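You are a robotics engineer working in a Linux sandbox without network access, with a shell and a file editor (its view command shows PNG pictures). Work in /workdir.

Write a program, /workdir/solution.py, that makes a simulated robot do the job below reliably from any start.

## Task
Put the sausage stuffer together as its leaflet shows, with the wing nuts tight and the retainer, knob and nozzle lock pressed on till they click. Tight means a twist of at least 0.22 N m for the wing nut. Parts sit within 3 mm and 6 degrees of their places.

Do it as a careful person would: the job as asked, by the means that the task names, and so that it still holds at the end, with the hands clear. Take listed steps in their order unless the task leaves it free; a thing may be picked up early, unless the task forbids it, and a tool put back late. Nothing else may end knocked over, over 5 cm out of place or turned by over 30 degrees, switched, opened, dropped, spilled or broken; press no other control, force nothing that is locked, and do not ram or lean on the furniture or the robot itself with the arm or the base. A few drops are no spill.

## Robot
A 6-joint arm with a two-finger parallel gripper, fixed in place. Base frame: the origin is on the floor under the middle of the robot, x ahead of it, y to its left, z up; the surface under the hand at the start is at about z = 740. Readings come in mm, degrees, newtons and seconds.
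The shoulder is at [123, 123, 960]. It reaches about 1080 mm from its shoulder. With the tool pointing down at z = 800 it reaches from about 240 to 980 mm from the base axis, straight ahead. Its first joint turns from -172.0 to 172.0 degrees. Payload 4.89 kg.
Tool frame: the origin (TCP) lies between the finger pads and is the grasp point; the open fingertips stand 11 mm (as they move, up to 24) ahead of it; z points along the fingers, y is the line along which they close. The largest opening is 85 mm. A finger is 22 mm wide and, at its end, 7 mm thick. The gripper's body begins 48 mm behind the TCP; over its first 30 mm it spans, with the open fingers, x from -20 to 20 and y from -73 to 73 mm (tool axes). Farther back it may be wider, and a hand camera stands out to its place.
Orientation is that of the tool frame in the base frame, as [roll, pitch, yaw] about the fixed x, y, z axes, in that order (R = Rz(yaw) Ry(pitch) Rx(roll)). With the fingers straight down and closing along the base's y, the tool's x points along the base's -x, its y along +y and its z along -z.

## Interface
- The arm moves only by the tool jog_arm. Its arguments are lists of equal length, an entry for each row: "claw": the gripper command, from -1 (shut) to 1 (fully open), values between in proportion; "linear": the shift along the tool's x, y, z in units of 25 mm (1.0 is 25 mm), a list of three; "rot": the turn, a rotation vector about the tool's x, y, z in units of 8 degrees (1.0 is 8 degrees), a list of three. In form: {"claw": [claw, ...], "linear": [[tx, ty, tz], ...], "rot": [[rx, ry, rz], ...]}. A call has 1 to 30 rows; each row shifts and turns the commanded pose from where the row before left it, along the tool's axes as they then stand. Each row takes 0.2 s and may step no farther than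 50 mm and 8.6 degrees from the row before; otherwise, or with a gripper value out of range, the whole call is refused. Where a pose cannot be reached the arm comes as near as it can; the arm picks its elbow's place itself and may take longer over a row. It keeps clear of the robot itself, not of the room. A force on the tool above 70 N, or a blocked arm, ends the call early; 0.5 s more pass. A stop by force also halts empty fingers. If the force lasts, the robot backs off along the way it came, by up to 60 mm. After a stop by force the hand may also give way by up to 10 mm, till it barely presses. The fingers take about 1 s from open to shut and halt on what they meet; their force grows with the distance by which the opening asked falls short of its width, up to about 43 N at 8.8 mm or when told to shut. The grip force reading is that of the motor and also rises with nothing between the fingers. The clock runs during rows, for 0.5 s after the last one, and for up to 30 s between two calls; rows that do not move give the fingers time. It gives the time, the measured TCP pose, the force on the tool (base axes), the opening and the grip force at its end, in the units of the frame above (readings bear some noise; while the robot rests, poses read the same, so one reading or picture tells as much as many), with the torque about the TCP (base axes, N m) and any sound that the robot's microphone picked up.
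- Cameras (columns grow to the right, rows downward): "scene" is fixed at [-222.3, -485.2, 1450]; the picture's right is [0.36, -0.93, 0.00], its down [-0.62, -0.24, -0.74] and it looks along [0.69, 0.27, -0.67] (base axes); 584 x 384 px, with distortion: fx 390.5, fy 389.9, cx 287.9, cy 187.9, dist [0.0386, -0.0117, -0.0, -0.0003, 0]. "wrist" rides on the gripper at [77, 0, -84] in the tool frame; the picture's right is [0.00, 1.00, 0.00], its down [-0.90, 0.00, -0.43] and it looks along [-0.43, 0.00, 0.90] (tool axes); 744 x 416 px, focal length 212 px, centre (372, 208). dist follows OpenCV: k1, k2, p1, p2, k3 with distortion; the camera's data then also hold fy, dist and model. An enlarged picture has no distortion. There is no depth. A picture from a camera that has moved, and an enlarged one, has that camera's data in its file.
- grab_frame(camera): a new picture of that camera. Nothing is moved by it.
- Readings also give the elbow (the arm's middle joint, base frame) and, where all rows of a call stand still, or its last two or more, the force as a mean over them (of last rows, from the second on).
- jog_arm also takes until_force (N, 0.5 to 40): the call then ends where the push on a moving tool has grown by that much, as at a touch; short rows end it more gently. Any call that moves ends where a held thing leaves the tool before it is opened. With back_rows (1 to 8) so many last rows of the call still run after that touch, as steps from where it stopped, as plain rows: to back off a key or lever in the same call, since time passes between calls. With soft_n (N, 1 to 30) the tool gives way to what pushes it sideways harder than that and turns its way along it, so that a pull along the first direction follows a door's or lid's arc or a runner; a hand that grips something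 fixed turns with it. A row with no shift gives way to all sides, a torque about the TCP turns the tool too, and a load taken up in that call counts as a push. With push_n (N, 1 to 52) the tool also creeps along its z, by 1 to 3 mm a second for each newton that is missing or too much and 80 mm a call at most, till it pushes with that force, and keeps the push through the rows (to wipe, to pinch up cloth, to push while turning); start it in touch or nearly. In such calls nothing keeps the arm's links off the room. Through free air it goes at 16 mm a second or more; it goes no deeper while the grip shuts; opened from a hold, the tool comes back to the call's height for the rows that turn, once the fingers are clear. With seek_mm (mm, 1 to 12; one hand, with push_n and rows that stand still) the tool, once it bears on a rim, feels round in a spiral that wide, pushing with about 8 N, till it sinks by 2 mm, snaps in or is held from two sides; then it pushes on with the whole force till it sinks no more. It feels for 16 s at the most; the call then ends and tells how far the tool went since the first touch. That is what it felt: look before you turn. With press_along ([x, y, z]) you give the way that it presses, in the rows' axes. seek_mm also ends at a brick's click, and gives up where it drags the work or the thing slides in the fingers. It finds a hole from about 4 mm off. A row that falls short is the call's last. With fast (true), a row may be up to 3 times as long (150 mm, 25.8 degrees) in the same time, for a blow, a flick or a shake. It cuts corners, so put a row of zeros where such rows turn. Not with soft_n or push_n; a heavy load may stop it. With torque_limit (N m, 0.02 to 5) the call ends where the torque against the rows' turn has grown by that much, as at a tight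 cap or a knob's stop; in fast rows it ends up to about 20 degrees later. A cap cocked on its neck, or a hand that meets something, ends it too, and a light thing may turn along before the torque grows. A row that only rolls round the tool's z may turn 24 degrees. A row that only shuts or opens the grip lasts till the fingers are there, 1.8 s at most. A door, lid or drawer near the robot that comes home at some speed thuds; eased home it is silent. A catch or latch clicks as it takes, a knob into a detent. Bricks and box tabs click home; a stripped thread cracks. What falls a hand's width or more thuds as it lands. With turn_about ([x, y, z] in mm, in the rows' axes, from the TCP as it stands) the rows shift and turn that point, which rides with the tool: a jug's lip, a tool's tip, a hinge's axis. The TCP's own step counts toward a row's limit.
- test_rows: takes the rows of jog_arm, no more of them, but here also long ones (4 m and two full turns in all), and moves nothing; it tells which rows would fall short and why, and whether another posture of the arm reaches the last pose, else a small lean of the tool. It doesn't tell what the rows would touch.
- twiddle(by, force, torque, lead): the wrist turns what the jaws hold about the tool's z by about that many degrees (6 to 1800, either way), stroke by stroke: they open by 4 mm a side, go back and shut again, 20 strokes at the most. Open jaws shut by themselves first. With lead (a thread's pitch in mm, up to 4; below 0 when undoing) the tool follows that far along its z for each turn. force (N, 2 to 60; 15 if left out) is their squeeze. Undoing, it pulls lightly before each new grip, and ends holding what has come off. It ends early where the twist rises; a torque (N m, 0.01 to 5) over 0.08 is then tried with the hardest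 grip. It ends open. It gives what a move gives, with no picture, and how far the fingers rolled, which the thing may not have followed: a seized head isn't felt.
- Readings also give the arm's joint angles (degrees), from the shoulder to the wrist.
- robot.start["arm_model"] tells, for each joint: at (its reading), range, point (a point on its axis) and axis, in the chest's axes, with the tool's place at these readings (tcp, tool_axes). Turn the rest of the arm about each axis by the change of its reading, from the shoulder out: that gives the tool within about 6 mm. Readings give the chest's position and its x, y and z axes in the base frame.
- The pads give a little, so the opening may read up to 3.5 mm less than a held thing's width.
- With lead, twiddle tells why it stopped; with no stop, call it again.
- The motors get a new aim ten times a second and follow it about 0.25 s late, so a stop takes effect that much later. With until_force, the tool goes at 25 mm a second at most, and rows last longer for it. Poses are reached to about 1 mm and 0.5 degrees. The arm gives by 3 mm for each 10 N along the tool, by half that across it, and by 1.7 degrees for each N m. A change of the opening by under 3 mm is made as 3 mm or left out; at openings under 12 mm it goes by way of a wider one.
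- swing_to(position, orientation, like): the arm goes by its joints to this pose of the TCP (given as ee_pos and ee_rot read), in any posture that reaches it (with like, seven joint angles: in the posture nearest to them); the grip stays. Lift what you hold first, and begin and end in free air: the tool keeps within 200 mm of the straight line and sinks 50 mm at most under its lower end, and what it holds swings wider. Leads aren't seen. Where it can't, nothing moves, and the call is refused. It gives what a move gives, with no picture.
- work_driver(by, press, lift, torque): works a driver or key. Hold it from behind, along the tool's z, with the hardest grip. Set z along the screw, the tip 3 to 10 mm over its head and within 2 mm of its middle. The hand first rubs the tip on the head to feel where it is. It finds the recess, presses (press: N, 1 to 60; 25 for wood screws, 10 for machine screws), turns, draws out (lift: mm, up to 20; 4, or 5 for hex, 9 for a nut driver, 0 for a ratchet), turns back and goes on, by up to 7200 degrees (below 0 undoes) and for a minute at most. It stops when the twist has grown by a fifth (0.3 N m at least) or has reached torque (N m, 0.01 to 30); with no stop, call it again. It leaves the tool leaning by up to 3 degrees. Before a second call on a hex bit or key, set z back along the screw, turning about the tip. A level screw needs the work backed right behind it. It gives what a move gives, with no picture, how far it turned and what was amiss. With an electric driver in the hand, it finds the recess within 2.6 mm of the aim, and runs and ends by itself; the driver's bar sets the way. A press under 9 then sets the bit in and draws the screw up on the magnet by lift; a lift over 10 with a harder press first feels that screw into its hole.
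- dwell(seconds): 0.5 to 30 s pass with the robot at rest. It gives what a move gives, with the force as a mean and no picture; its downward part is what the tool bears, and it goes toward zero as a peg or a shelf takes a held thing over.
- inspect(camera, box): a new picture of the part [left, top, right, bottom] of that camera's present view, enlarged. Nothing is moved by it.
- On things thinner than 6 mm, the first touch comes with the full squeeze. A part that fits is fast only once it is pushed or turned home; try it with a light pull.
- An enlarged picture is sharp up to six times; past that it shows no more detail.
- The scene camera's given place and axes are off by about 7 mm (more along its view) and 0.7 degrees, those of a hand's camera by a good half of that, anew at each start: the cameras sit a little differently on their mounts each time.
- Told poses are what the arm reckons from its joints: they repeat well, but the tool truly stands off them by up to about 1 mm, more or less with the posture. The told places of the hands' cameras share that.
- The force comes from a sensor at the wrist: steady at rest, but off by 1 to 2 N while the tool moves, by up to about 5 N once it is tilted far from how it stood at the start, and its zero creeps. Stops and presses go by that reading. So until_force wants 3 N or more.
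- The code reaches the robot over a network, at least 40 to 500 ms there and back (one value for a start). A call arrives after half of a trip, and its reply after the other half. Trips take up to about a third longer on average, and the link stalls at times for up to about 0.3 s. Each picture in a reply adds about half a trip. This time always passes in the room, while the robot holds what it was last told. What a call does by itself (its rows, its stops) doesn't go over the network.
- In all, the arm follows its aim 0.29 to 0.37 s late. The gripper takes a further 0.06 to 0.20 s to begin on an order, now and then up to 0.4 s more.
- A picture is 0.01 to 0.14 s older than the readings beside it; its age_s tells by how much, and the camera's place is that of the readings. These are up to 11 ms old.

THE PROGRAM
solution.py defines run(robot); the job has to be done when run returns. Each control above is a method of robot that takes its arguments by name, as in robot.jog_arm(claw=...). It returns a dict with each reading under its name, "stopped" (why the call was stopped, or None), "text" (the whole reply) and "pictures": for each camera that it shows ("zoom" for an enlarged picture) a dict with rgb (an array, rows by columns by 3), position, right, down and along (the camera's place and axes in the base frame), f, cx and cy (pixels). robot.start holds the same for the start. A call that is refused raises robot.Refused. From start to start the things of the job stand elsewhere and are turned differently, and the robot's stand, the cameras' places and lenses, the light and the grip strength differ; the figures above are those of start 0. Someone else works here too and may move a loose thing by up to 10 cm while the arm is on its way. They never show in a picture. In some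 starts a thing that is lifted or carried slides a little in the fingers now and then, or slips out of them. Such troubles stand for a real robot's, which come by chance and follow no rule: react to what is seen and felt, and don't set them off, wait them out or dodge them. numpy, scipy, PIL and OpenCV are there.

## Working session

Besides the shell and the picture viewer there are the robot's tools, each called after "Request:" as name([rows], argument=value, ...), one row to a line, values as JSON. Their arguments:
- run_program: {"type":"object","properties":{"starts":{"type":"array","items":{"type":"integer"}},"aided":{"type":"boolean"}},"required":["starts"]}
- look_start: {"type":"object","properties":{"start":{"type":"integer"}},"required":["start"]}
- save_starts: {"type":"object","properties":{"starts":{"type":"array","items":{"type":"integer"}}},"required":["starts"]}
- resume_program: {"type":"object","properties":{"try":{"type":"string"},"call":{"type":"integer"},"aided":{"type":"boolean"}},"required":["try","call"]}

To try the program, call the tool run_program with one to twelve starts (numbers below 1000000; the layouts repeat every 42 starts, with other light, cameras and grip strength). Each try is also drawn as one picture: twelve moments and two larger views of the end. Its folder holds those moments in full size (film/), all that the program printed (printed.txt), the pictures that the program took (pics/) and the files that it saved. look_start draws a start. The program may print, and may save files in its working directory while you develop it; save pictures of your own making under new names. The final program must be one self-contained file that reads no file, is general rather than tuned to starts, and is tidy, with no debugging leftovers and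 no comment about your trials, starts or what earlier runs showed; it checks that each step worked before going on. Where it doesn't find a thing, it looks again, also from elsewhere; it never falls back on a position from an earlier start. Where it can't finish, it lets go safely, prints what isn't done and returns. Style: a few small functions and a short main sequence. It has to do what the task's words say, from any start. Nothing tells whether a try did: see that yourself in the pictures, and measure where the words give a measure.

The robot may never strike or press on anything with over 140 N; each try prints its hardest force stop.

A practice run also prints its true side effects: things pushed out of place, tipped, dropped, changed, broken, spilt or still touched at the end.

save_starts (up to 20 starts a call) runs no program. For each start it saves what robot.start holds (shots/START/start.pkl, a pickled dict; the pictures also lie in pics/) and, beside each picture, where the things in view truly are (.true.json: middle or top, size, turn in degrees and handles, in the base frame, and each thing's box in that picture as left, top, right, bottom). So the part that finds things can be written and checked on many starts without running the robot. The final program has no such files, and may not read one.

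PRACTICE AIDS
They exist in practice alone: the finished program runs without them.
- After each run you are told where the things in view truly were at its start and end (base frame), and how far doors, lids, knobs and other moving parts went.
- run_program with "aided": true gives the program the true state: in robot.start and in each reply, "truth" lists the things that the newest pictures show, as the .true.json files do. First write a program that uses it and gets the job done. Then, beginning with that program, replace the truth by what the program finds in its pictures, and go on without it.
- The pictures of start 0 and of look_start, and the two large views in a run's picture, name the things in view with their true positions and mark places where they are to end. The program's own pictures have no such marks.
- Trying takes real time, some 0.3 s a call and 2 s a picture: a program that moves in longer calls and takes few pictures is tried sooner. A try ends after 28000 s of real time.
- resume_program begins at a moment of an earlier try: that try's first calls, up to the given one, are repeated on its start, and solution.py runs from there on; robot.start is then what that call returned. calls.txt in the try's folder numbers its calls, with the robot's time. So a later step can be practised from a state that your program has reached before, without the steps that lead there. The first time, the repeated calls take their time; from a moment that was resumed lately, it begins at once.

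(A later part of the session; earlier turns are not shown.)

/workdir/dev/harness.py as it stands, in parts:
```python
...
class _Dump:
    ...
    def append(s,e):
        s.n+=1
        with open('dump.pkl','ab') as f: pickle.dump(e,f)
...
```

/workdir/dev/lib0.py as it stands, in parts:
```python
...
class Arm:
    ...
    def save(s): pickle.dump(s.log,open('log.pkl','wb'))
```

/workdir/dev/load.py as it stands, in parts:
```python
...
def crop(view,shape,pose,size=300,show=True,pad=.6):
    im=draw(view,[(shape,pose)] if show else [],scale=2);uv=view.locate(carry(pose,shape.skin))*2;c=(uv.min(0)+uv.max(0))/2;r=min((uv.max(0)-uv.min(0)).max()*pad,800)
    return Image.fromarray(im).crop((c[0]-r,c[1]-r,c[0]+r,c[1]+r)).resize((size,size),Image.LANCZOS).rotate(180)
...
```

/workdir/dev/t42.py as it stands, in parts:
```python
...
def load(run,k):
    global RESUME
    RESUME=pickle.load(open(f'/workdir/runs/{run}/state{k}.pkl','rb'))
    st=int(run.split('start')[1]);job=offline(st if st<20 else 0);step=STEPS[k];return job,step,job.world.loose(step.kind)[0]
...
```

Request:
run_program(starts=[30,31,32,33,34,35,36,37,38,39])

```text
start 30: the program ran to its end; ended at 2277 s after 1685 calls; force stops 0; side effects: none; picture: runs/036_start30/film.png
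truly, at the start (base frame, mm): outlet cup middle [672.0, -85.0, 774.0], turned -135.0 degrees; gasket middle [706.0, 107.0, 760.0], turned -135.0 degrees; plunger middle [818.0, -134.0, 839.0], turned -99.0 degrees; piston seal middle [646.0, 47.0, 761.0], turned -135.0 degrees; barrel middle [883.0, -32.0, 810.0], turned 87.0 degrees; cross head middle [812.0, 10.0, 756.0], turned 47.0 degrees; guide bush middle [331.0, -465.0, 760.0], turned 100.0 degrees; washer middle [293.0, -293.0, 759.0], turned -135.0 degrees; washer middle [243.0, -342.0, 759.0], turned -135.0 degrees; steel nozzle middle [209.0, -430.0, 761.0], turned -40.0 degrees; wide nozzle middle [343.0, -544.0, 792.0], turned 94.0 degrees; thin nozzle middle [360.0, -384.0, 782.0], turned 130.0 degrees; retainer disc middle [546.0, 22.0, 754.0], turned -122.0 degrees; wing nut middle [490.0, -446.0, 758.0], turned -143.0 degrees; wing nut middle [241.0, -478.0, 758.0], turned -143.0 degrees; palm knob middle [430.0, -345.0, 759.0], turned -38.0 degrees
truly, at the end (base frame, mm): outlet cup middle [547.0, -264.0, 779.0], turned -135.0 degrees; plunger middle [558.0, -275.0, 881.0], turned -105.0 degrees; barrel middle [558.0, -275.0, 852.0], turned 26.0 degrees; cross head middle [558.0, -275.0, 918.0], turned 45.0 degrees; guide bush middle [558.0, -275.0, 925.0], turned 107.0 degrees; washer middle [602.0, -231.0, 926.0], turned -124.0 degrees; washer middle [514.0, -319.0, 926.0], turned -114.0 degrees; steel nozzle middle [495.0, -212.0, 770.0], turned -135.0 degrees; wide nozzle middle [565.0, -165.0, 797.0], turned 34.0 degrees; thin nozzle middle [448.0, -281.0, 787.0], turned -99.0 degrees; wing nut middle [602.0, -231.0, 938.0], turned 94.0 degrees; wing nut middle [514.0, -319.0,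 938.0], turned -131.0 degrees; palm knob middle [558.0, -275.0, 975.0], turned -40.0 degrees; nozzle lock middle [525.0, -243.0, 795.0], turned -136.0 degrees; stuffer base middle [540.0, -257.0, 841.0], turned -135.0 degrees; stuffer leaflet middle [710.0, -435.0, 873.0], turned -134.0 degrees
Trying again: the barrel slipped out of the fingers.
Trying again: the wing nut does not go in.
The sausage stuffer is put together.

start 31: the program ran to its end; ended at 2430 s after 1487 calls; force stops 0; side effects: none; picture: runs/036_start31/film.png
truly, at the start (base frame, mm): outlet cup middle [874.0, -126.0, 774.0], turned 47.0 degrees; gasket middle [913.0, 49.0, 760.0], turned -133.0 degrees; plunger middle [1015.0, -201.0, 839.0], turned -29.0 degrees; piston seal middle [855.0, -14.0, 761.0], turned -133.0 degrees; barrel middle [1070.0, -114.0, 810.0], turned -149.0 degrees; cross head middle [1008.0, 8.0, 756.0], turned -157.0 degrees; guide bush middle [581.0, -545.0, 760.0], turned -131.0 degrees; washer middle [496.0, -349.0, 759.0], turned -132.0 degrees; washer middle [450.0, -402.0, 759.0], turned -132.0 degrees; steel nozzle middle [356.0, -471.0, 761.0], turned -163.0 degrees; wide nozzle middle [477.0, -625.0, 792.0], turned 132.0 degrees; thin nozzle middle [664.0, -541.0, 782.0], turned 3.0 degrees; retainer disc middle [790.0, -42.0, 755.0], turned 164.0 degrees; wing nut middle [579.0, -384.0, 758.0], turned 105.0 degrees; wing nut middle [419.0, -553.0, 758.0], turned 169.0 degrees; palm knob middle [612.0, -452.0, 768.0], turned -132.0 degrees
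truly, at the end (base frame, mm): outlet cup middle [760.0, -336.0, 779.0], turned -134.0 degrees; plunger middle [770.0, -346.0, 881.0], turned -33.0 degrees; barrel middle [771.0, -346.0, 852.0], turned -114.0 degrees; cross head middle [770.0, -346.0, 918.0], turned -135.0 degrees; guide bush middle [771.0, -346.0, 925.0], turned -124.0 degrees; washer middle [727.0, -390.0, 926.0], turned -118.0 degrees; washer middle [814.0, -302.0, 926.0], turned -127.0 degrees; steel nozzle middle [707.0, -285.0, 771.0], turned -135.0 degrees; wide nozzle middle [776.0, -236.0, 797.0], turned 71.0 degrees; thin nozzle middle [660.0, -352.0, 787.0], turned 118.0 degrees; wing nut middle [726.0, -390.0, 938.0], turned -174.0 degrees; wing nut middle [814.0, -302.0, 938.0], turned -23.0 degrees; palm knob middle [770.0, -346.0, 975.0], turned -144.0 degrees; nozzle lock middle [738.0, -314.0, 795.0], turned -134.0 degrees; stuffer base middle [752.0, -328.0, 841.0], turned -135.0 degrees; nozzle board middle [530.0, -500.0, 753.0], turned -131.0 degrees
The sausage stuffer is put together.

start 32: the program ran to its end; ended at 2599 s after 1815 calls; force stops 0; side effects: none; picture: runs/036_start32/film.png
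truly, at the start (base frame, mm): outlet cup middle [818.0, -132.0, 774.0], turned -135.0 degrees; gasket middle [852.0, 60.0, 760.0], turned -135.0 degrees; plunger middle [931.0, -136.0, 839.0], turned 145.0 degrees; piston seal middle [792.0, -1.0, 761.0], turned -135.0 degrees; barrel middle [1010.0, -96.0, 810.0], turned -92.0 degrees; cross head middle [898.0, -43.0, 756.0], turned -135.0 degrees; guide bush middle [387.0, -611.0, 760.0], turned -139.0 degrees; washer middle [434.0, -363.0, 759.0], turned -135.0 degrees; washer middle [385.0, -413.0, 759.0], turned -135.0 degrees; steel nozzle middle [337.0, -525.0, 762.0], turned 144.0 degrees; wide nozzle middle [495.0, -598.0, 792.0], turned -111.0 degrees; thin nozzle middle [540.0, -497.0, 782.0], turned 172.0 degrees; retainer disc middle [734.0, -59.0, 755.0], turned -135.0 degrees; wing nut middle [493.0, -439.0, 758.0], turned 76.0 degrees; wing nut middle [409.0, -442.0, 758.0], turned 36.0 degrees; palm knob middle [655.0, -483.0, 758.0], turned -161.0 degrees
truly, at the end (base frame, mm): outlet cup middle [690.0, -336.0, 779.0], turned -135.0 degrees; plunger middle [700.0, -346.0, 881.0], turned 131.0 degrees; barrel middle [700.0, -346.0, 852.0], turned 155.0 degrees; cross head middle [699.0, -346.0, 918.0], turned -135.0 degrees; guide bush middle [700.0, -346.0, 925.0], turned -118.0 degrees; washer middle [655.0, -390.0, 926.0], turned -140.0 degrees; washer middle [743.0, -303.0, 926.0], turned -158.0 degrees; steel nozzle middle [637.0, -284.0, 771.0], turned 47.0 degrees; wide nozzle middle [706.0, -237.0, 797.0], turned -169.0 degrees; thin nozzle middle [589.0, -352.0, 787.0], turned -73.0 degrees; wing nut middle [743.0, -302.0, 938.0], turned 144.0 degrees; wing nut middle [655.0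, -390.0, 938.0], turned -10.0 degrees; palm knob middle [700.0, -346.0, 975.0], turned -69.0 degrees; nozzle lock middle [668.0, -314.0, 795.0], turned -134.0 degrees; stuffer base middle [682.0, -328.0, 841.0], turned -135.0 degrees; nozzle board middle [459.0, -515.0, 753.0], turned -135.0 degrees
Trying again: the wing nut slipped out of the fingers.
Trying again: the wing nut lies where it cannot be gripped.
Trying again: the arm was stopped on its way: stopped in row 14: the arm was blocked; the commanded pose is now the measured one.
The sausage stuffer is put together.

start 33: the program ran to its end; ended at 2509 s after 1523 calls; force stops 0; side effects: none; picture: runs/036_start33/film.png
truly, at the start (base frame, mm): outlet cup middle [701.0, -239.0, 774.0], turned -139.0 degrees; gasket middle [750.0, -50.0, 760.0], turned -139.0 degrees; plunger middle [788.0, -311.0, 839.0], turned 78.0 degrees; piston seal middle [686.0, -106.0, 761.0], turned -139.0 degrees; barrel middle [891.0, -241.0, 810.0], turned 11.0 degrees; cross head middle [811.0, -133.0, 756.0], turned -140.0 degrees; guide bush middle [360.0, -616.0, 760.0], turned 123.0 degrees; washer middle [322.0, -462.0, 759.0], turned -135.0 degrees; washer middle [272.0, -511.0, 759.0], turned -135.0 degrees; steel nozzle middle [217.0, -604.0, 765.0], turned -135.0 degrees; wide nozzle middle [324.0, -755.0, 792.0], turned -168.0 degrees; thin nozzle middle [388.0, -394.0, 750.0], turned -77.0 degrees; retainer disc middle [624.0, -159.0, 755.0], turned -139.0 degrees; wing nut middle [233.0, -713.0, 747.0], turned -19.0 degrees; wing nut middle [309.0, -586.0, 758.0], turned -73.0 degrees; palm knob middle [457.0, -517.0, 759.0], turned 16.0 degrees
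truly, at the end (base frame, mm): outlet cup middle [583.0, -441.0, 779.0], turned -134.0 degrees; plunger middle [593.0, -451.0, 881.0], turned 82.0 degrees; barrel middle [593.0, -451.0, 852.0], turned -110.0 degrees; cross head middle [594.0, -451.0, 918.0], turned -135.0 degrees; guide bush middle [593.0, -451.0, 925.0], turned 112.0 degrees; washer middle [638.0, -407.0, 926.0], turned -132.0 degrees; washer middle [550.0, -496.0, 926.0], turned -124.0 degrees; steel nozzle middle [530.0, -390.0, 771.0], turned -134.0 degrees; wide nozzle middle [600.0, -342.0, 797.0], turned 139.0 degrees; thin nozzle middle [484.0, -458.0, 787.0], turned 15.0 degrees; wing nut middle [637.0, -408.0, 938.0], turned -27.0 degrees; wing nut middle [549.0, -496.0, 938.0], turned -86.0 degrees; palm knob middle [593.0, -451.0, 975.0], turned 36.0 degrees; nozzle lock middle [560.0, -419.0, 795.0], turned -135.0 degrees; stuffer base middle [576.0, -434.0, 841.0], turned -135.0 degrees; nozzle board middle [346.0, -614.0, 753.0], turned -135.0 degrees
Trying again: the wing nut is not where it should be.
The sausage stuffer is put together.

start 34: the program ran to its end; ended at 2407 s after 1407 calls; force stops 0; side effects: none; picture: runs/036_start34/film.png
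truly, at the start (base frame, mm): outlet cup middle [778.0, -49.0, 774.0], turned -135.0 degrees; gasket middle [812.0, 142.0, 760.0], turned -135.0 degrees; plunger middle [898.0, -102.0, 839.0], turned 137.0 degrees; piston seal middle [752.0, 82.0, 761.0], turned -135.0 degrees; barrel middle [990.0, -7.0, 810.0], turned 158.0 degrees; cross head middle [935.0, 95.0, 755.0], turned -125.0 degrees; guide bush middle [326.0, -393.0, 760.0], turned 49.0 degrees; washer middle [399.0, -257.0, 759.0], turned -135.0 degrees; washer middle [349.0, -307.0, 759.0], turned -135.0 degrees; steel nozzle middle [346.0, -469.0, 762.0], turned -137.0 degrees; wide nozzle middle [463.0, -499.0, 792.0], turned 104.0 degrees; thin nozzle middle [479.0, -352.0, 782.0], turned 43.0 degrees; retainer disc middle [634.0, 32.0, 755.0], turned -65.0 degrees; wing nut middle [411.0, -339.0, 758.0], turned 150.0 degrees; wing nut middle [374.0, -420.0, 758.0], turned -129.0 degrees; palm knob middle [200.0, -535.0, 759.0], turned 159.0 degrees
truly, at the end (base frame, mm): outlet cup middle [654.0, -229.0, 779.0], turned -135.0 degrees; plunger middle [665.0, -239.0, 881.0], turned 138.0 degrees; barrel middle [664.0, -239.0, 852.0], turned -137.0 degrees; cross head middle [664.0, -240.0, 918.0], turned -135.0 degrees; guide bush middle [664.0, -240.0, 925.0], turned 68.0 degrees; washer middle [620.0, -283.0, 926.0], turned -156.0 degrees; washer middle [708.0, -196.0, 926.0], turned -143.0 degrees; steel nozzle middle [602.0, -177.0, 771.0], turned -135.0 degrees; wide nozzle middle [671.0, -130.0, 797.0], turned 125.0 degrees; thin nozzle middle [555.0, -246.0, 787.0], turned 85.0 degrees; wing nut middle [620.0, -284.0, 938.0], turned 96.0 degrees; wing nut middle [708.0, -196.0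, 938.0], turned 152.0 degrees; palm knob middle [665.0, -239.0, 975.0], turned 146.0 degrees; nozzle lock middle [632.0, -207.0, 795.0], turned -135.0 degrees; stuffer base middle [646.0, -222.0, 841.0], turned -135.0 degrees; stuffer leaflet middle [816.0, -392.0, 873.0], turned -135.0 degrees
The sausage stuffer is put together.

start 35: the program ran to its end; ended at 2948 s after 1717 calls; force stops 0; side effects: none; picture: runs/036_start35/film.png
truly, at the start (base frame, mm): outlet cup middle [813.0, -156.0, 774.0], turned -135.0 degrees; gasket middle [848.0, 36.0, 760.0], turned -135.0 degrees; plunger middle [1037.0, -92.0, 839.0], turned -107.0 degrees; piston seal middle [788.0, -24.0, 761.0], turned -135.0 degrees; barrel middle [989.0, -166.0, 810.0], turned -56.0 degrees; cross head middle [894.0, -67.0, 756.0], turned -135.0 degrees; guide bush middle [443.0, -664.0, 760.0], turned 3.0 degrees; washer middle [434.0, -364.0, 759.0], turned -135.0 degrees; washer middle [385.0, -413.0, 759.0], turned -135.0 degrees; steel nozzle middle [330.0, -507.0, 765.0], turned -135.0 degrees; wide nozzle middle [426.0, -450.0, 792.0], turned 57.0 degrees; thin nozzle middle [501.0, -495.0, 782.0], turned 31.0 degrees; retainer disc middle [889.0, -225.0, 755.0], turned 84.0 degrees; wing nut middle [301.0, -408.0, 748.0], turned 17.0 degrees; wing nut middle [361.0, -593.0, 758.0], turned -73.0 degrees; palm knob middle [550.0, -395.0, 759.0], turned 163.0 degrees
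truly, at the end (base frame, mm): outlet cup middle [689.0, -336.0, 779.0], turned -135.0 degrees; plunger middle [699.0, -347.0, 881.0], turned -101.0 degrees; barrel middle [699.0, -346.0, 852.0], turned -109.0 degrees; cross head middle [700.0, -346.0, 918.0], turned -135.0 degrees; guide bush middle [700.0, -347.0, 925.0], turned 2.0 degrees; washer middle [743.0, -302.0, 926.0], turned -133.0 degrees; washer middle [656.0, -390.0, 926.0], turned -128.0 degrees; steel nozzle middle [636.0, -285.0, 771.0], turned -135.0 degrees; wide nozzle middle [706.0, -236.0, 797.0], turned -3.0 degrees; thin nozzle middle [589.0, -353.0, 787.0], turned 162.0 degrees; wing nut middle [743.0, -302.0, 938.0], turned 145.0 degrees; wing nut middle [655.0, -390.0, 938.0], turned -82.0 degrees; palm knob middle [699.0, -347.0, 975.0], turned -168.0 degrees; nozzle lock middle [667.0, -314.0, 795.0], turned -135.0 degrees; stuffer base middle [682.0, -328.0, 841.0], turned -135.0 degrees; stuffer leaflet middle [839.0, -518.0, 873.0], turned -134.0 degrees
Trying again: the piston seal gave way as it was gripped.
Trying again: the piston seal gave way as it was gripped.
Trying again: the palm knob does not sit in the fingers as it should.
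The sausage stuffer is put together.

start 36: the program ran to its end; ended at 2253 s after 1473 calls; force stops 0; side effects: none; picture: runs/036_start36/film.png
truly, at the start (base frame, mm): outlet cup middle [631.0, -173.0, 774.0], turned -139.0 degrees; gasket middle [679.0, 15.0, 760.0], turned -139.0 degrees; plunger middle [704.0, -258.0, 839.0], turned -139.0 degrees; piston seal middle [614.0, -40.0, 761.0], turned -139.0 degrees; barrel middle [763.0, -197.0, 810.0], turned -41.0 degrees; cross head middle [769.0, -64.0, 756.0], turned -38.0 degrees; guide bush middle [188.0, -607.0, 760.0], turned 175.0 degrees; washer middle [257.0, -399.0, 759.0], turned -135.0 degrees; washer middle [208.0, -448.0, 759.0], turned -135.0 degrees; steel nozzle middle [217.0, -732.0, 752.0], turned -133.0 degrees; wide nozzle middle [296.0, -574.0, 792.0], turned 40.0 degrees; thin nozzle middle [373.0, -579.0, 782.0], turned 74.0 degrees; retainer disc middle [494.0, -97.0, 755.0], turned 93.0 degrees; wing nut middle [205.0, -374.0, 748.0], turned -84.0 degrees; wing nut middle [286.0, -520.0, 758.0], turned -108.0 degrees; palm knob middle [458.0, -518.0, 759.0], turned 71.0 degrees
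truly, at the end (base frame, mm): outlet cup middle [513.0, -371.0, 779.0], turned -135.0 degrees; plunger middle [523.0, -381.0, 881.0], turned -140.0 degrees; barrel middle [523.0, -381.0, 852.0], turned -98.0 degrees; cross head middle [522.0, -381.0, 918.0], turned 45.0 degrees; guide bush middle [523.0, -381.0, 925.0], turned 171.0 degrees; washer middle [479.0, -425.0, 926.0], turned -156.0 degrees; washer middle [567.0, -337.0, 926.0], turned -152.0 degrees; steel nozzle middle [461.0, -319.0, 770.0], turned 38.0 degrees; wide nozzle middle [529.0, -271.0, 797.0], turned 70.0 degrees; thin nozzle middle [413.0, -387.0, 787.0], turned 96.0 degrees; wing nut middle [566.0, -337.0, 938.0], turned -143.0 degrees; wing nut middle [479.0, -425.0, 938.0], turned -143.0 degrees; palm knob middle [523.0, -381.0, 975.0], turned 56.0 degrees; nozzle lock middle [491.0, -349.0, 795.0], turned -135.0 degrees; stuffer base middle [505.0, -363.0, 841.0], turned -135.0 degrees; stuffer leaflet middle [666.0, -548.0, 873.0], turned -136.0 degrees
The sausage stuffer is put together.

start 37: the program ran to its end; ended at 2468 s after 1499 calls; force stops 0; side effects: none; picture: runs/036_start37/film.png
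truly, at the start (base frame, mm): outlet cup middle [848.0, -120.0, 774.0], turned -135.0 degrees; gasket middle [883.0, 71.0, 760.0], turned -135.0 degrees; plunger middle [928.0, -199.0, 839.0], turned -135.0 degrees; piston seal middle [823.0, 11.0, 761.0], turned -135.0 degrees; barrel middle [918.0, -7.0, 810.0], turned -164.0 degrees; cross head middle [1057.0, -26.0, 754.0], turned -38.0 degrees; guide bush middle [456.0, -473.0, 760.0], turned -4.0 degrees; washer middle [465.0, -317.0, 759.0], turned -134.0 degrees; washer middle [416.0, -367.0, 759.0], turned -134.0 degrees; steel nozzle middle [309.0, -492.0, 757.0], turned -64.0 degrees; wide nozzle middle [414.0, -515.0, 792.0], turned -67.0 degrees; thin nozzle middle [640.0, -500.0, 782.0], turned 130.0 degrees; retainer disc middle [765.0, -47.0, 755.0], turned -135.0 degrees; wing nut middle [467.0, -378.0, 758.0], turned 47.0 degrees; wing nut middle [543.0, -551.0, 758.0], turned -28.0 degrees; palm knob middle [583.0, -418.0, 768.0], turned 114.0 degrees
truly, at the end (base frame, mm): outlet cup middle [724.0, -300.0, 779.0], turned -136.0 degrees; plunger middle [735.0, -310.0, 881.0], turned -125.0 degrees; barrel middle [735.0, -310.0, 852.0], turned 177.0 degrees; cross head middle [735.0, -310.0, 918.0], turned 45.0 degrees; guide bush middle [735.0, -310.0, 925.0], turned -14.0 degrees; washer middle [691.0, -354.0, 926.0], turned -133.0 degrees; washer middle [778.0, -267.0, 926.0], turned -138.0 degrees; steel nozzle middle [673.0, -246.0, 770.0], turned -136.0 degrees; wide nozzle middle [741.0, -201.0, 797.0], turned -132.0 degrees; thin nozzle middle [626.0, -317.0, 787.0], turned -105.0 degrees; wing nut middle [779.0, -267.0, 938.0], turned 35.0 degrees; wing nut middle [691.0, -354.0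, 938.0], turned -175.0 degrees; palm knob middle [735.0, -310.0, 975.0], turned 106.0 degrees; nozzle lock middle [702.0, -277.0, 795.0], turned -135.0 degrees; stuffer base middle [717.0, -293.0, 841.0], turned -135.0 degrees; nozzle board middle [491.0, -469.0, 753.0], turned -134.0 degrees
Looking where it fell: the wing nut slipped out of the fingers.
The sausage stuffer is put together.

start 38: the program ran to its end; ended at 3244 s after 2233 calls; force stops 0; side effects: stuffer nozzle on the floor; picture: runs/036_start38/film.png
truly, at the start (base frame, mm): outlet cup middle [742.0, -156.0, 774.0], turned -135.0 degrees; gasket middle [777.0, 36.0, 760.0], turned -135.0 degrees; plunger middle [946.0, -77.0, 839.0], turned -91.0 degrees; piston seal middle [717.0, -24.0, 761.0], turned -135.0 degrees; barrel middle [837.0, -212.0, 810.0], turned -112.0 degrees; cross head middle [880.0, -38.0, 756.0], turned 41.0 degrees; guide bush middle [404.0, -690.0, 760.0], turned 31.0 degrees; washer middle [363.0, -364.0, 759.0], turned -135.0 degrees; washer middle [314.0, -413.0, 759.0], turned -135.0 degrees; steel nozzle middle [196.0, -500.0, 761.0], turned -123.0 degrees; wide nozzle middle [239.0, -448.0, 792.0], turned -33.0 degrees; thin nozzle middle [522.0, -552.0, 782.0], turned -161.0 degrees; retainer disc middle [659.0, -82.0, 755.0], turned -135.0 degrees; wing nut middle [505.0, -428.0, 748.0], turned 29.0 degrees; wing nut middle [298.0, -531.0, 758.0], turned 103.0 degrees; palm knob middle [473.0, -303.0, 758.0], turned -149.0 degrees
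truly, at the end (base frame, mm): outlet cup middle [618.0, -336.0, 779.0], turned -135.0 degrees; barrel middle [629.0, -346.0, 852.0], turned -49.0 degrees; cross head middle [628.0, -347.0, 918.0], turned 45.0 degrees; wide nozzle middle [239.0, -448.0, 792.0], turned -33.0 degrees; thin nozzle middle [522.0, -552.0, 782.0], turned -161.0 degrees; nozzle lock middle [345.0, -627.0, 758.0], turned 44.0 degrees
Trying again: the plunger does not go in.
Trying again: the barrel slipped out of the fingers.
Trying again: the fingers did not get hold of the wing nut.
Trying again: the wing nut has been moved.
Stopped: the steel nozzle is nowhere to be seen. Not fitted: steel nozzle, nozzle lock, wide nozzle, thin nozzle.

start 39: the program ran to its end; ended at 2519 s after 1484 calls; force stops 0; side effects: none; picture: runs/036_start39/film.png
truly, at the start (base frame, mm): outlet cup middle [743.0, -73.0, 774.0], turned -135.0 degrees; gasket middle [778.0, 118.0, 760.0], turned -135.0 degrees; plunger middle [852.0, -144.0, 839.0], turned -6.0 degrees; piston seal middle [718.0, 58.0, 761.0], turned -135.0 degrees; barrel middle [828.0, -35.0, 810.0], turned 42.0 degrees; cross head middle [894.0, 68.0, 756.0], turned 1.0 degrees; guide bush middle [307.0, -408.0, 760.0], turned -33.0 degrees; washer middle [359.0, -281.0, 759.0], turned -138.0 degrees; washer middle [308.0, -328.0, 759.0], turned -138.0 degrees; steel nozzle middle [418.0, -500.0, 762.0], turned 40.0 degrees; wide nozzle middle [257.0, -383.0, 792.0], turned 163.0 degrees; thin nozzle middle [225.0, -550.0, 750.0], turned 120.0 degrees; retainer disc middle [660.0, 0.0, 755.0], turned -135.0 degrees; wing nut middle [458.0, -444.0, 758.0], turned -99.0 degrees; wing nut middle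 [370.0, -436.0, 758.0], turned -124.0 degrees; palm knob middle [524.0, -414.0, 768.0], turned 79.0 degrees
truly, at the end (base frame, mm): outlet cup middle [618.0, -265.0, 779.0], turned -134.0 degrees; plunger middle [629.0, -275.0, 881.0], turned -7.0 degrees; barrel middle [629.0, -275.0, 852.0], turned 120.0 degrees; cross head middle [629.0, -276.0, 918.0], turned 45.0 degrees; guide bush middle [629.0, -275.0, 925.0], turned -34.0 degrees; washer middle [673.0, -231.0, 926.0], turned -178.0 degrees; washer middle [585.0, -319.0, 926.0], turned 177.0 degrees; steel nozzle middle [566.0, -213.0, 770.0], turned -134.0 degrees; wide nozzle middle [636.0, -166.0, 797.0], turned -166.0 degrees; thin nozzle middle [519.0, -282.0, 787.0], turned -136.0 degrees; wing nut middle [585.0, -319.0, 938.0], turned -159.0 degrees; wing nut middle [672.0, -231.0, 938.0], turned 169.0 degrees; palm knob middle [629.0, -275.0, 975.0], turned 75.0 degrees; nozzle lock middle [596.0, -243.0, 795.0], turned -136.0 degrees; stuffer base middle [611.0, -257.0, 841.0], turned -135.0 degrees; stuffer leaflet middle [780.0, -427.0, 873.0], turned -135.0 degrees
The sausage stuffer is put together.
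```

View /workdir/runs/036_start38/film.png

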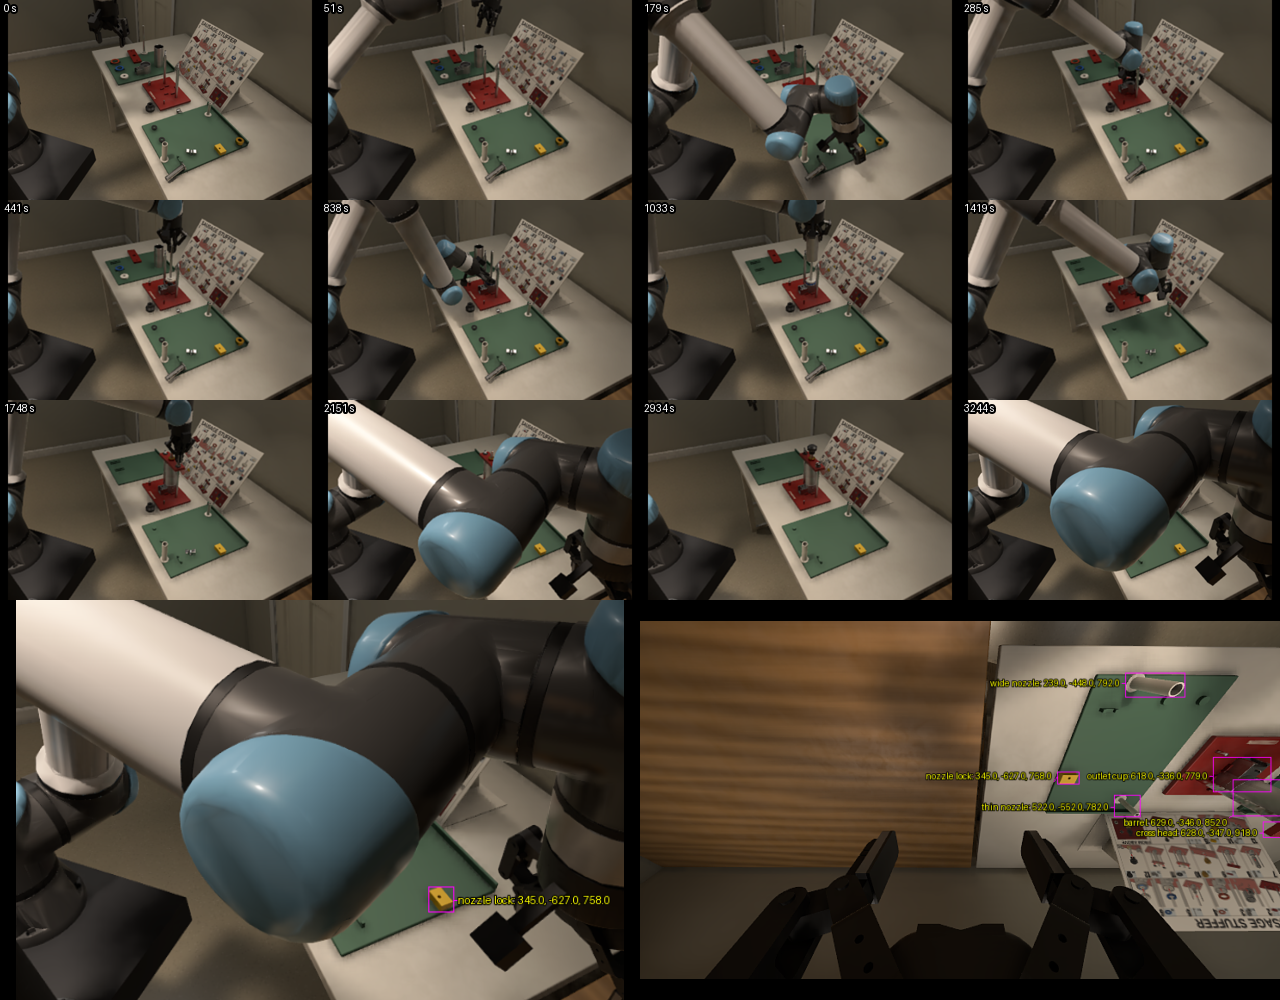

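```bash
cd /workdir/runs; ls 036_start38 036_start38/film; ls 036_start38/pics | wc -l; head -30 036_start38/calls.txt; grep -n "left the tool\|blocked\|thud" 036_start38/calls.txt | head -20; grep -n "blocked" 036_start32/calls.txt
```

```text
036_start38:
calls.txt
film
film.png
pics
printed.txt
solution.py

036_start38/film:
00_0s.png
01_51s.png
02_179s.png
03_285s.png
04_441s.png
05_838s.png
06_1033s.png
07_1419s.png
08_1748s.png
09_2151s.png
10_2934s.png
11_3244s.png
1516
1 0.1 s grab_frame
2 1.9 s jog_arm
3 2.2 s grab_frame
4 2.5 s test_rows
5 6.0 s jog_arm
6 6.2 s inspect
7 6.7 s test_rows
8 11.9 s jog_arm
9 12.2 s inspect
10 12.5 s test_rows
11 15.8 s jog_arm
12 16.0 s inspect
13 16.4 s test_rows
14 20.9 s jog_arm
15 21.1 s inspect
16 21.4 s test_rows
17 26.1 s jog_arm
18 26.3 s inspect
19 26.7 s test_rows
20 31.0 s jog_arm
21 31.2 s inspect
22 31.6 s test_rows
23 34.8 s jog_arm
24 35.1 s inspect
25 36.5 s test_rows
26 38.8 s jog_arm
27 39.8 s jog_arm
28 40.1 s test_rows
29 44.8 s jog_arm
30 45.0 s inspect
```

```bash
cd /workdir/runs/036_start38; ls pics | head -6; awk '$2>1030 && $2<1425' calls.txt | awk '{printf "%s:%s:%s ", $1,$2,substr($4,1,4)}' | fold -w 4000; cat pics/$(ls pics | grep json | sed -n 300p)
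```

```text
000_scene.json
000_scene.png
000_wrist.json
000_wrist.png
001_wrist.json
001_wrist.png
689:1033.1:jog_ 690:1034.6:jog_ 691:1036.0:jog_ 692:1037.5:jog_ 693:1044.2:jog_ 694:1045.7:jog_ 695:1047.1:jog_ 696:1048.6:jog_ 697:1055.3:jog_ 698:1056.7:jog_ 699:1058.2:jog_ 700:1059.7:jog_ 701:1062.8:jog_ 702:1064.0:jog_ 703:1065.7:jog_ 704:1067.2:jog_ 705:1067.4:test 706:1070.1:jog_ 707:1070.3:insp 708:1070.7:test 709:1073.4:jog_ 710:1073.6:insp 711:1074.0:test 712:1076.7:jog_ 713:1076.9:insp 714:1078.2:test 715:1080.7:jog_ 716:1080.9:test 717:1085.2:jog_ 718:1085.5:test 719:1088.5:jog_ 720:1089.6:jog_ 721:1089.8:test 722:1092.3:jog_ 723:1092.5:insp 724:1092.9:test 725:1095.8:jog_ 726:1096.0:insp 727:1096.4:test 728:1099.0:jog_ 729:1099.3:insp 730:1100.0:test 731:1102.5:jog_ 732:1102.8:insp 733:1104.6:jog_ 734:1105.7:jog_ 735:1107.5:jog_ 736:1109.0:jog_ 737:1110.5:jog_ 738:1112.0:jog_ 739:1114.0:jog_ 740:1115.1:jog_ 741:1115.3:insp 742:1117.0:jog_ 743:1117.3:test 744:1119.5:jog_ 745:1119.8:insp 746:1120.4:test 747:1125.3:jog_ 748:1125.5:insp 749:1127.2:jog_ 750:1133.9:jog_ 751:1135.4:jog_ 752:1136.8:jog_ 753:1138.3:jog_ 754:1139.8:jog_ 755:1142.3:jog_ 756:1143.5:jog_ 757:1145.0:jog_ 758:1146.5:jog_ 759:1146.7:test 760:1149.2:jog_ 761:1149.4:insp 762:1149.8:test 763:1152.7:jog_ 764:1152.9:insp 765:1153.3:test 766:1155.7:jog_ 767:1156.0:insp 768:1157.5:test 769:1159.7:jog_ 770:1160.0:test 771:1164.2:jog_ 772:1164.5:insp 773:1164.8:test 774:1167.9:jog_ 775:1169.0:jog_ 776:1169.2:test 777:1171.7:jog_ 778:1171.9:insp 779:1172.3:test 780:1175.0:jog_ 781:1175.2:insp 782:1175.6:test 783:1178.0:jog_ 784:1178.2:insp 785:1179.4:test 786:1181.9:jog_ 787:1182.1:insp 788:1184.2:jog_ 789:1185.2:jog_ 790:1186.9:jog_ 791:1188.4:jog_ 792:1190.5:jog_ 793:1191.5:jog_ 794:1191.8:insp 795:1193.4:jog_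 796:1193.7:test 797:1195.9:jog_ 798:1196.2:insp 799:1196.7:test 800:1201.4:jog_ 801:1201.6:insp 802:1203.3:jog_ 803:1204.7:jog_ 804:1206.2:jog_ 805:1212.9:jog_ 806:1214.4:jog_ 807:1216.8:jog_ 808:1218.3:jog_ 809:1219.8:jog_ 810:1221.5:jog_ 811:1221.7:test 812:1224.2:jog_ 813:1224.4:insp 814:1224.8:test 815:1227.5:jog_ 816:1227.7:insp 817:1228.0:test 818:1230.5:jog_ 819:1230.8:insp 820:1232.0:test 821:1234.3:jog_ 822:1234.5:test 823:1238.4:jog_ 824:1238.6:insp 825:1239.0:test 826:1242.1:jog_ 827:1243.2:jog_ 828:1243.4:test 829:1245.9:jog_ 830:1246.1:insp 831:1246.5:test 832:1249.1:jog_ 833:1249.4:insp 834:1249.7:test 835:1252.2:jog_ 836:1252.4:insp 837:1253.3:test 838:1255.8:jog_ 839:1256.0:insp 840:1258.1:jog_ 841:1259.1:jog_ 842:1261.0:jog_ 843:1262.5:jog_ 844:1264.0:jog_ 845:1265.4:jog_ 846:1267.7:jog_ 847:1268.8:jog_ 848:1269.0:insp 849:1270.7:jog_ 850:1271.0:test 851:1273.2:jog_ 852:1273.4:insp 853:1274.0:test 854:1278.1:jog_ 855:1278.3:insp 856:1280.0:jog_ 857:1281.4:jog_ 858:1282.9:jog_ 859:1285.6:jog_ 860:1286.7:jog_ 861:1286.9:insp 862:1288.6:jog_ 863:1290.1:jog_ 864:1291.2:jog_ 865:1292.6:jog_ 866:1294.1:jog_ 867:1295.1:jog_ 868:1296.6:jog_ 869:1298.1:jog_ 870:1299.8:jog_ 871:1300.9:jog_ 872:1302.4:jog_ 873:1303.9:jog_ 874:1305.5:jog_ 875:1306.6:jog_ 876:1308.1:jog_ 877:1309.6:jog_ 878:1311.8:jog_ 879:1313.3:jog_ 880:1314.8:jog_ 881:1316.7:jog_ 882:1316.9:test 883:1319.4:jog_ 884:1319.6:insp 885:1320.0:test 886:1322.7:jog_ 887:1322.9:insp 888:1323.2:test 889:1325.7:jog_ 890:1325.9:insp 891:1327.0:test 892:1329.3:jog_ 893:1329.5:test 894:1332.8:jog_ 895:1333.0:insp 896:1333.4:test 897:1336.5:jog_ 898:1337.6:jog_ 899:1337.8:test 900:1340.3:jog_ 901:1340.5:insp 902:1340.9:test 903:1343.5:jog_ 904:1343.8:insp 905:1344.2:test 906:1346.6:jog_ 907:1346.8:insp 908:1347.8:test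 909:1350.3:jog_ 910:1350.5:insp 911:1352.6:jog_ 912:1353.6:jog_ 913:1355.5:jog_ 914:1357.0:jog_ 915:1358.5:jog_ 916:1359.9:jog_ 917:1361.4:jog_ 918:1363.5:jog_ 919:1364.5:jog_ 920:1364.8:insp 921:1366.5:jog_ 922:1366.7:test 923:1369.0:jog_ 924:1369.2:insp 925:1369.9:test 926:1374.4:jog_ 927:1374.6:insp 928:1376.3:jog_ 929:1377.8:jog_ 930:1379.2:jog_ 931:1382.7:jog_ 932:1384.2:jog_ 933:1385.7:jog_ 934:1387.3:jog_ 935:1387.6:test 936:1390.1:jog_ 937:1390.3:insp 938:1390.7:test 
939:1393.3:jog_ 940:1393.6:insp 941:1393.9:test 942:1396.4:jog_ 943:1396.6:insp 944:1400.9:test 945:1403.2:jog_ 946:1403.4:test 947:1408.1:jog_ 948:1408.3:insp 949:1408.7:test 950:1411.8:jog_ 951:1412.9:jog_ 952:1413.1:test 953:1415.6:jog_ 954:1415.8:insp 955:1416.2:test 956:1418.8:jog_ 957:1419.1:insp 958:1419.5:test 959:1421.9:jog_ 960:1422.2:insp 961:1423.7:test {"position": [779.6, -262.2, 1106.2], "right": [0.7085, 0.7058, -0.0019], "down": [0.6671, -0.6686, 0.3284], "along": [0.2305, -0.2339, -0.9446], "f": 819.9, "cx": 112.3, "cy": 170.8, "age_s": 0.075}
```

```bash
cd /workdir/runs/036_start38; python3 -c "
from PIL import Image
import glob
fs=sorted(glob.glob('film/*.png'))
ims=[Image.open(f) for f in fs]
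print(ims[0].size)
W=Image.new('RGB',(1500,1000))
for i,k in enumerate([0,3,4,5,6,7]):
    W.paste(ims[k].crop((220,190,470,370)).resize((500,360),Image.LANCZOS),((i%3)*500,(i//3)*360))
W.crop((0,0,1500,720)).save('/workdir/dev/m.png')"
```

```text
(640, 400)
```

View /workdir/dev/m.png

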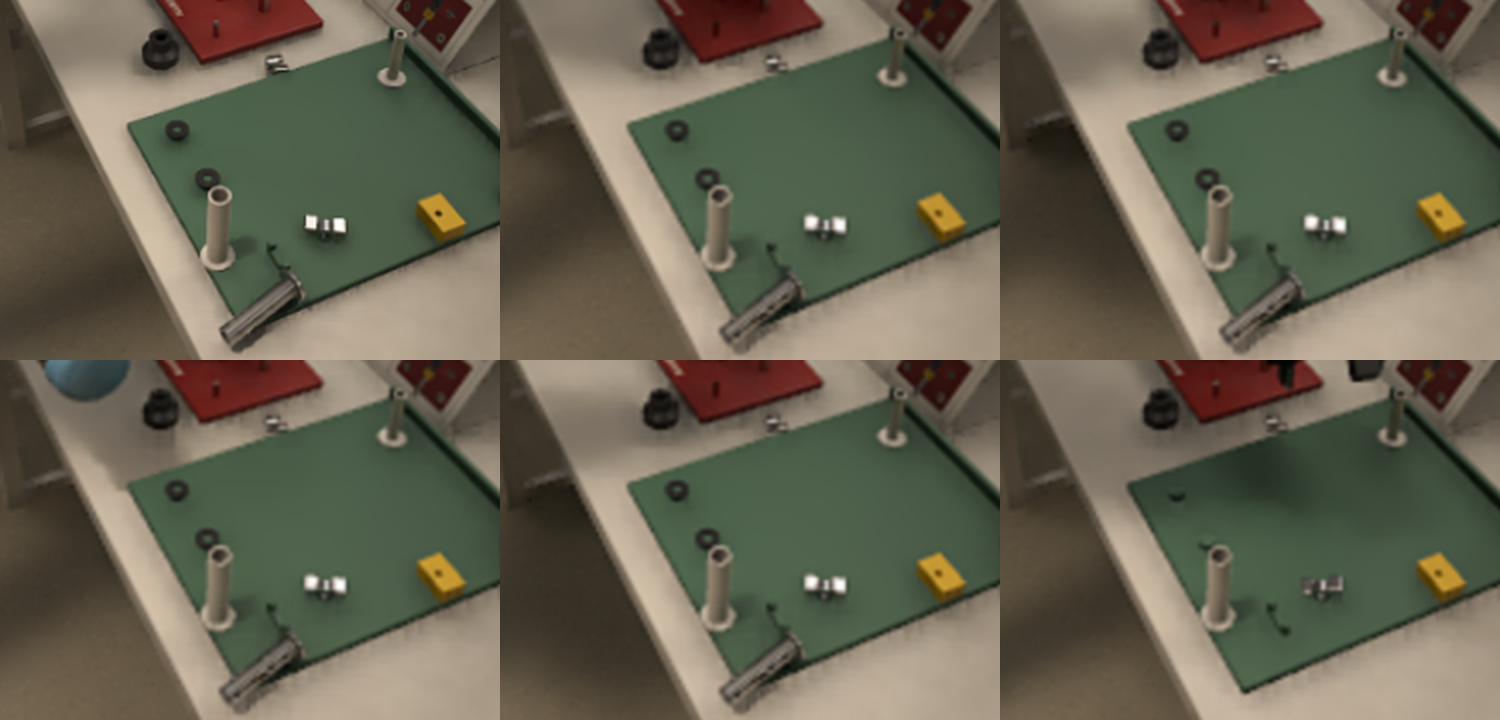

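```bash
cd /workdir/runs/036_start38; cat > /workdir/dev/track.py <<'E'
import sys,glob,json,numpy as np
from PIL import Image,ImageDraw
run=glob.glob(f'/workdir/runs/{sys.argv[1]}')[0];P=np.array(eval(sys.argv[2]),float);a,b=int(sys.argv[3]),int(sys.argv[4])
R=float(sys.argv[5]) if len(sys.argv)>5 else 90
out=[]
for j in sorted(glob.glob(run+'/pics/*.json'),key=lambda s:int(s.split('/')[-1].split('_')[0])):
    n=int(j.split('/')[-1].split('_')[0])
    if not a<=n<=b: continue
    d=json.load(open(j))
    if 'f' not in d: continue
    l=np.array([d['right'],d['down'],d['along']])@(P-d['position'])
    if l[2]<20: continue
    u=d['f']*l[:2]/l[2]+[d['cx'],d['cy']];im=Image.open(j[:-4]+'png');r=R*d['f']/l[2]
    if 0<u[0]<im.size[0] and 0<u[1]<im.size[1]:
        c=im.crop((int(u[0]-r),int(u[1]-r),int(u[0]+r),int(u[1]+r))).resize((200,200));ImageDraw.Draw(c).text((2,2),j.split('/')[-1][:-5],fill='yellow');out.append(c)
print(len(out))
if len(out)>40: out=[out[int(i)] for i in np.linspace(0,len(out)-1,40)]
W=Image.new('RGB',(1600,200*((len(out)+7)//8)))
for i,c in enumerate(out): W.paste(c,((i%8)*200,(i//8)*200))
W.save('/workdir/dev/m.png')
E
ls pics | sed 's/.*_//' | sort | uniq -c; ls pics | tail -3; python3 /workdir/dev/track.py 036_start38 196,-500,761 0 5000
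```

```text
      1 scene.json
      1 scene.png
      3 wrist.json
      3 wrist.png
    754 zoom.json
    754 zoom.png
994_zoom.png
997_zoom.json
997_zoom.png
56
```

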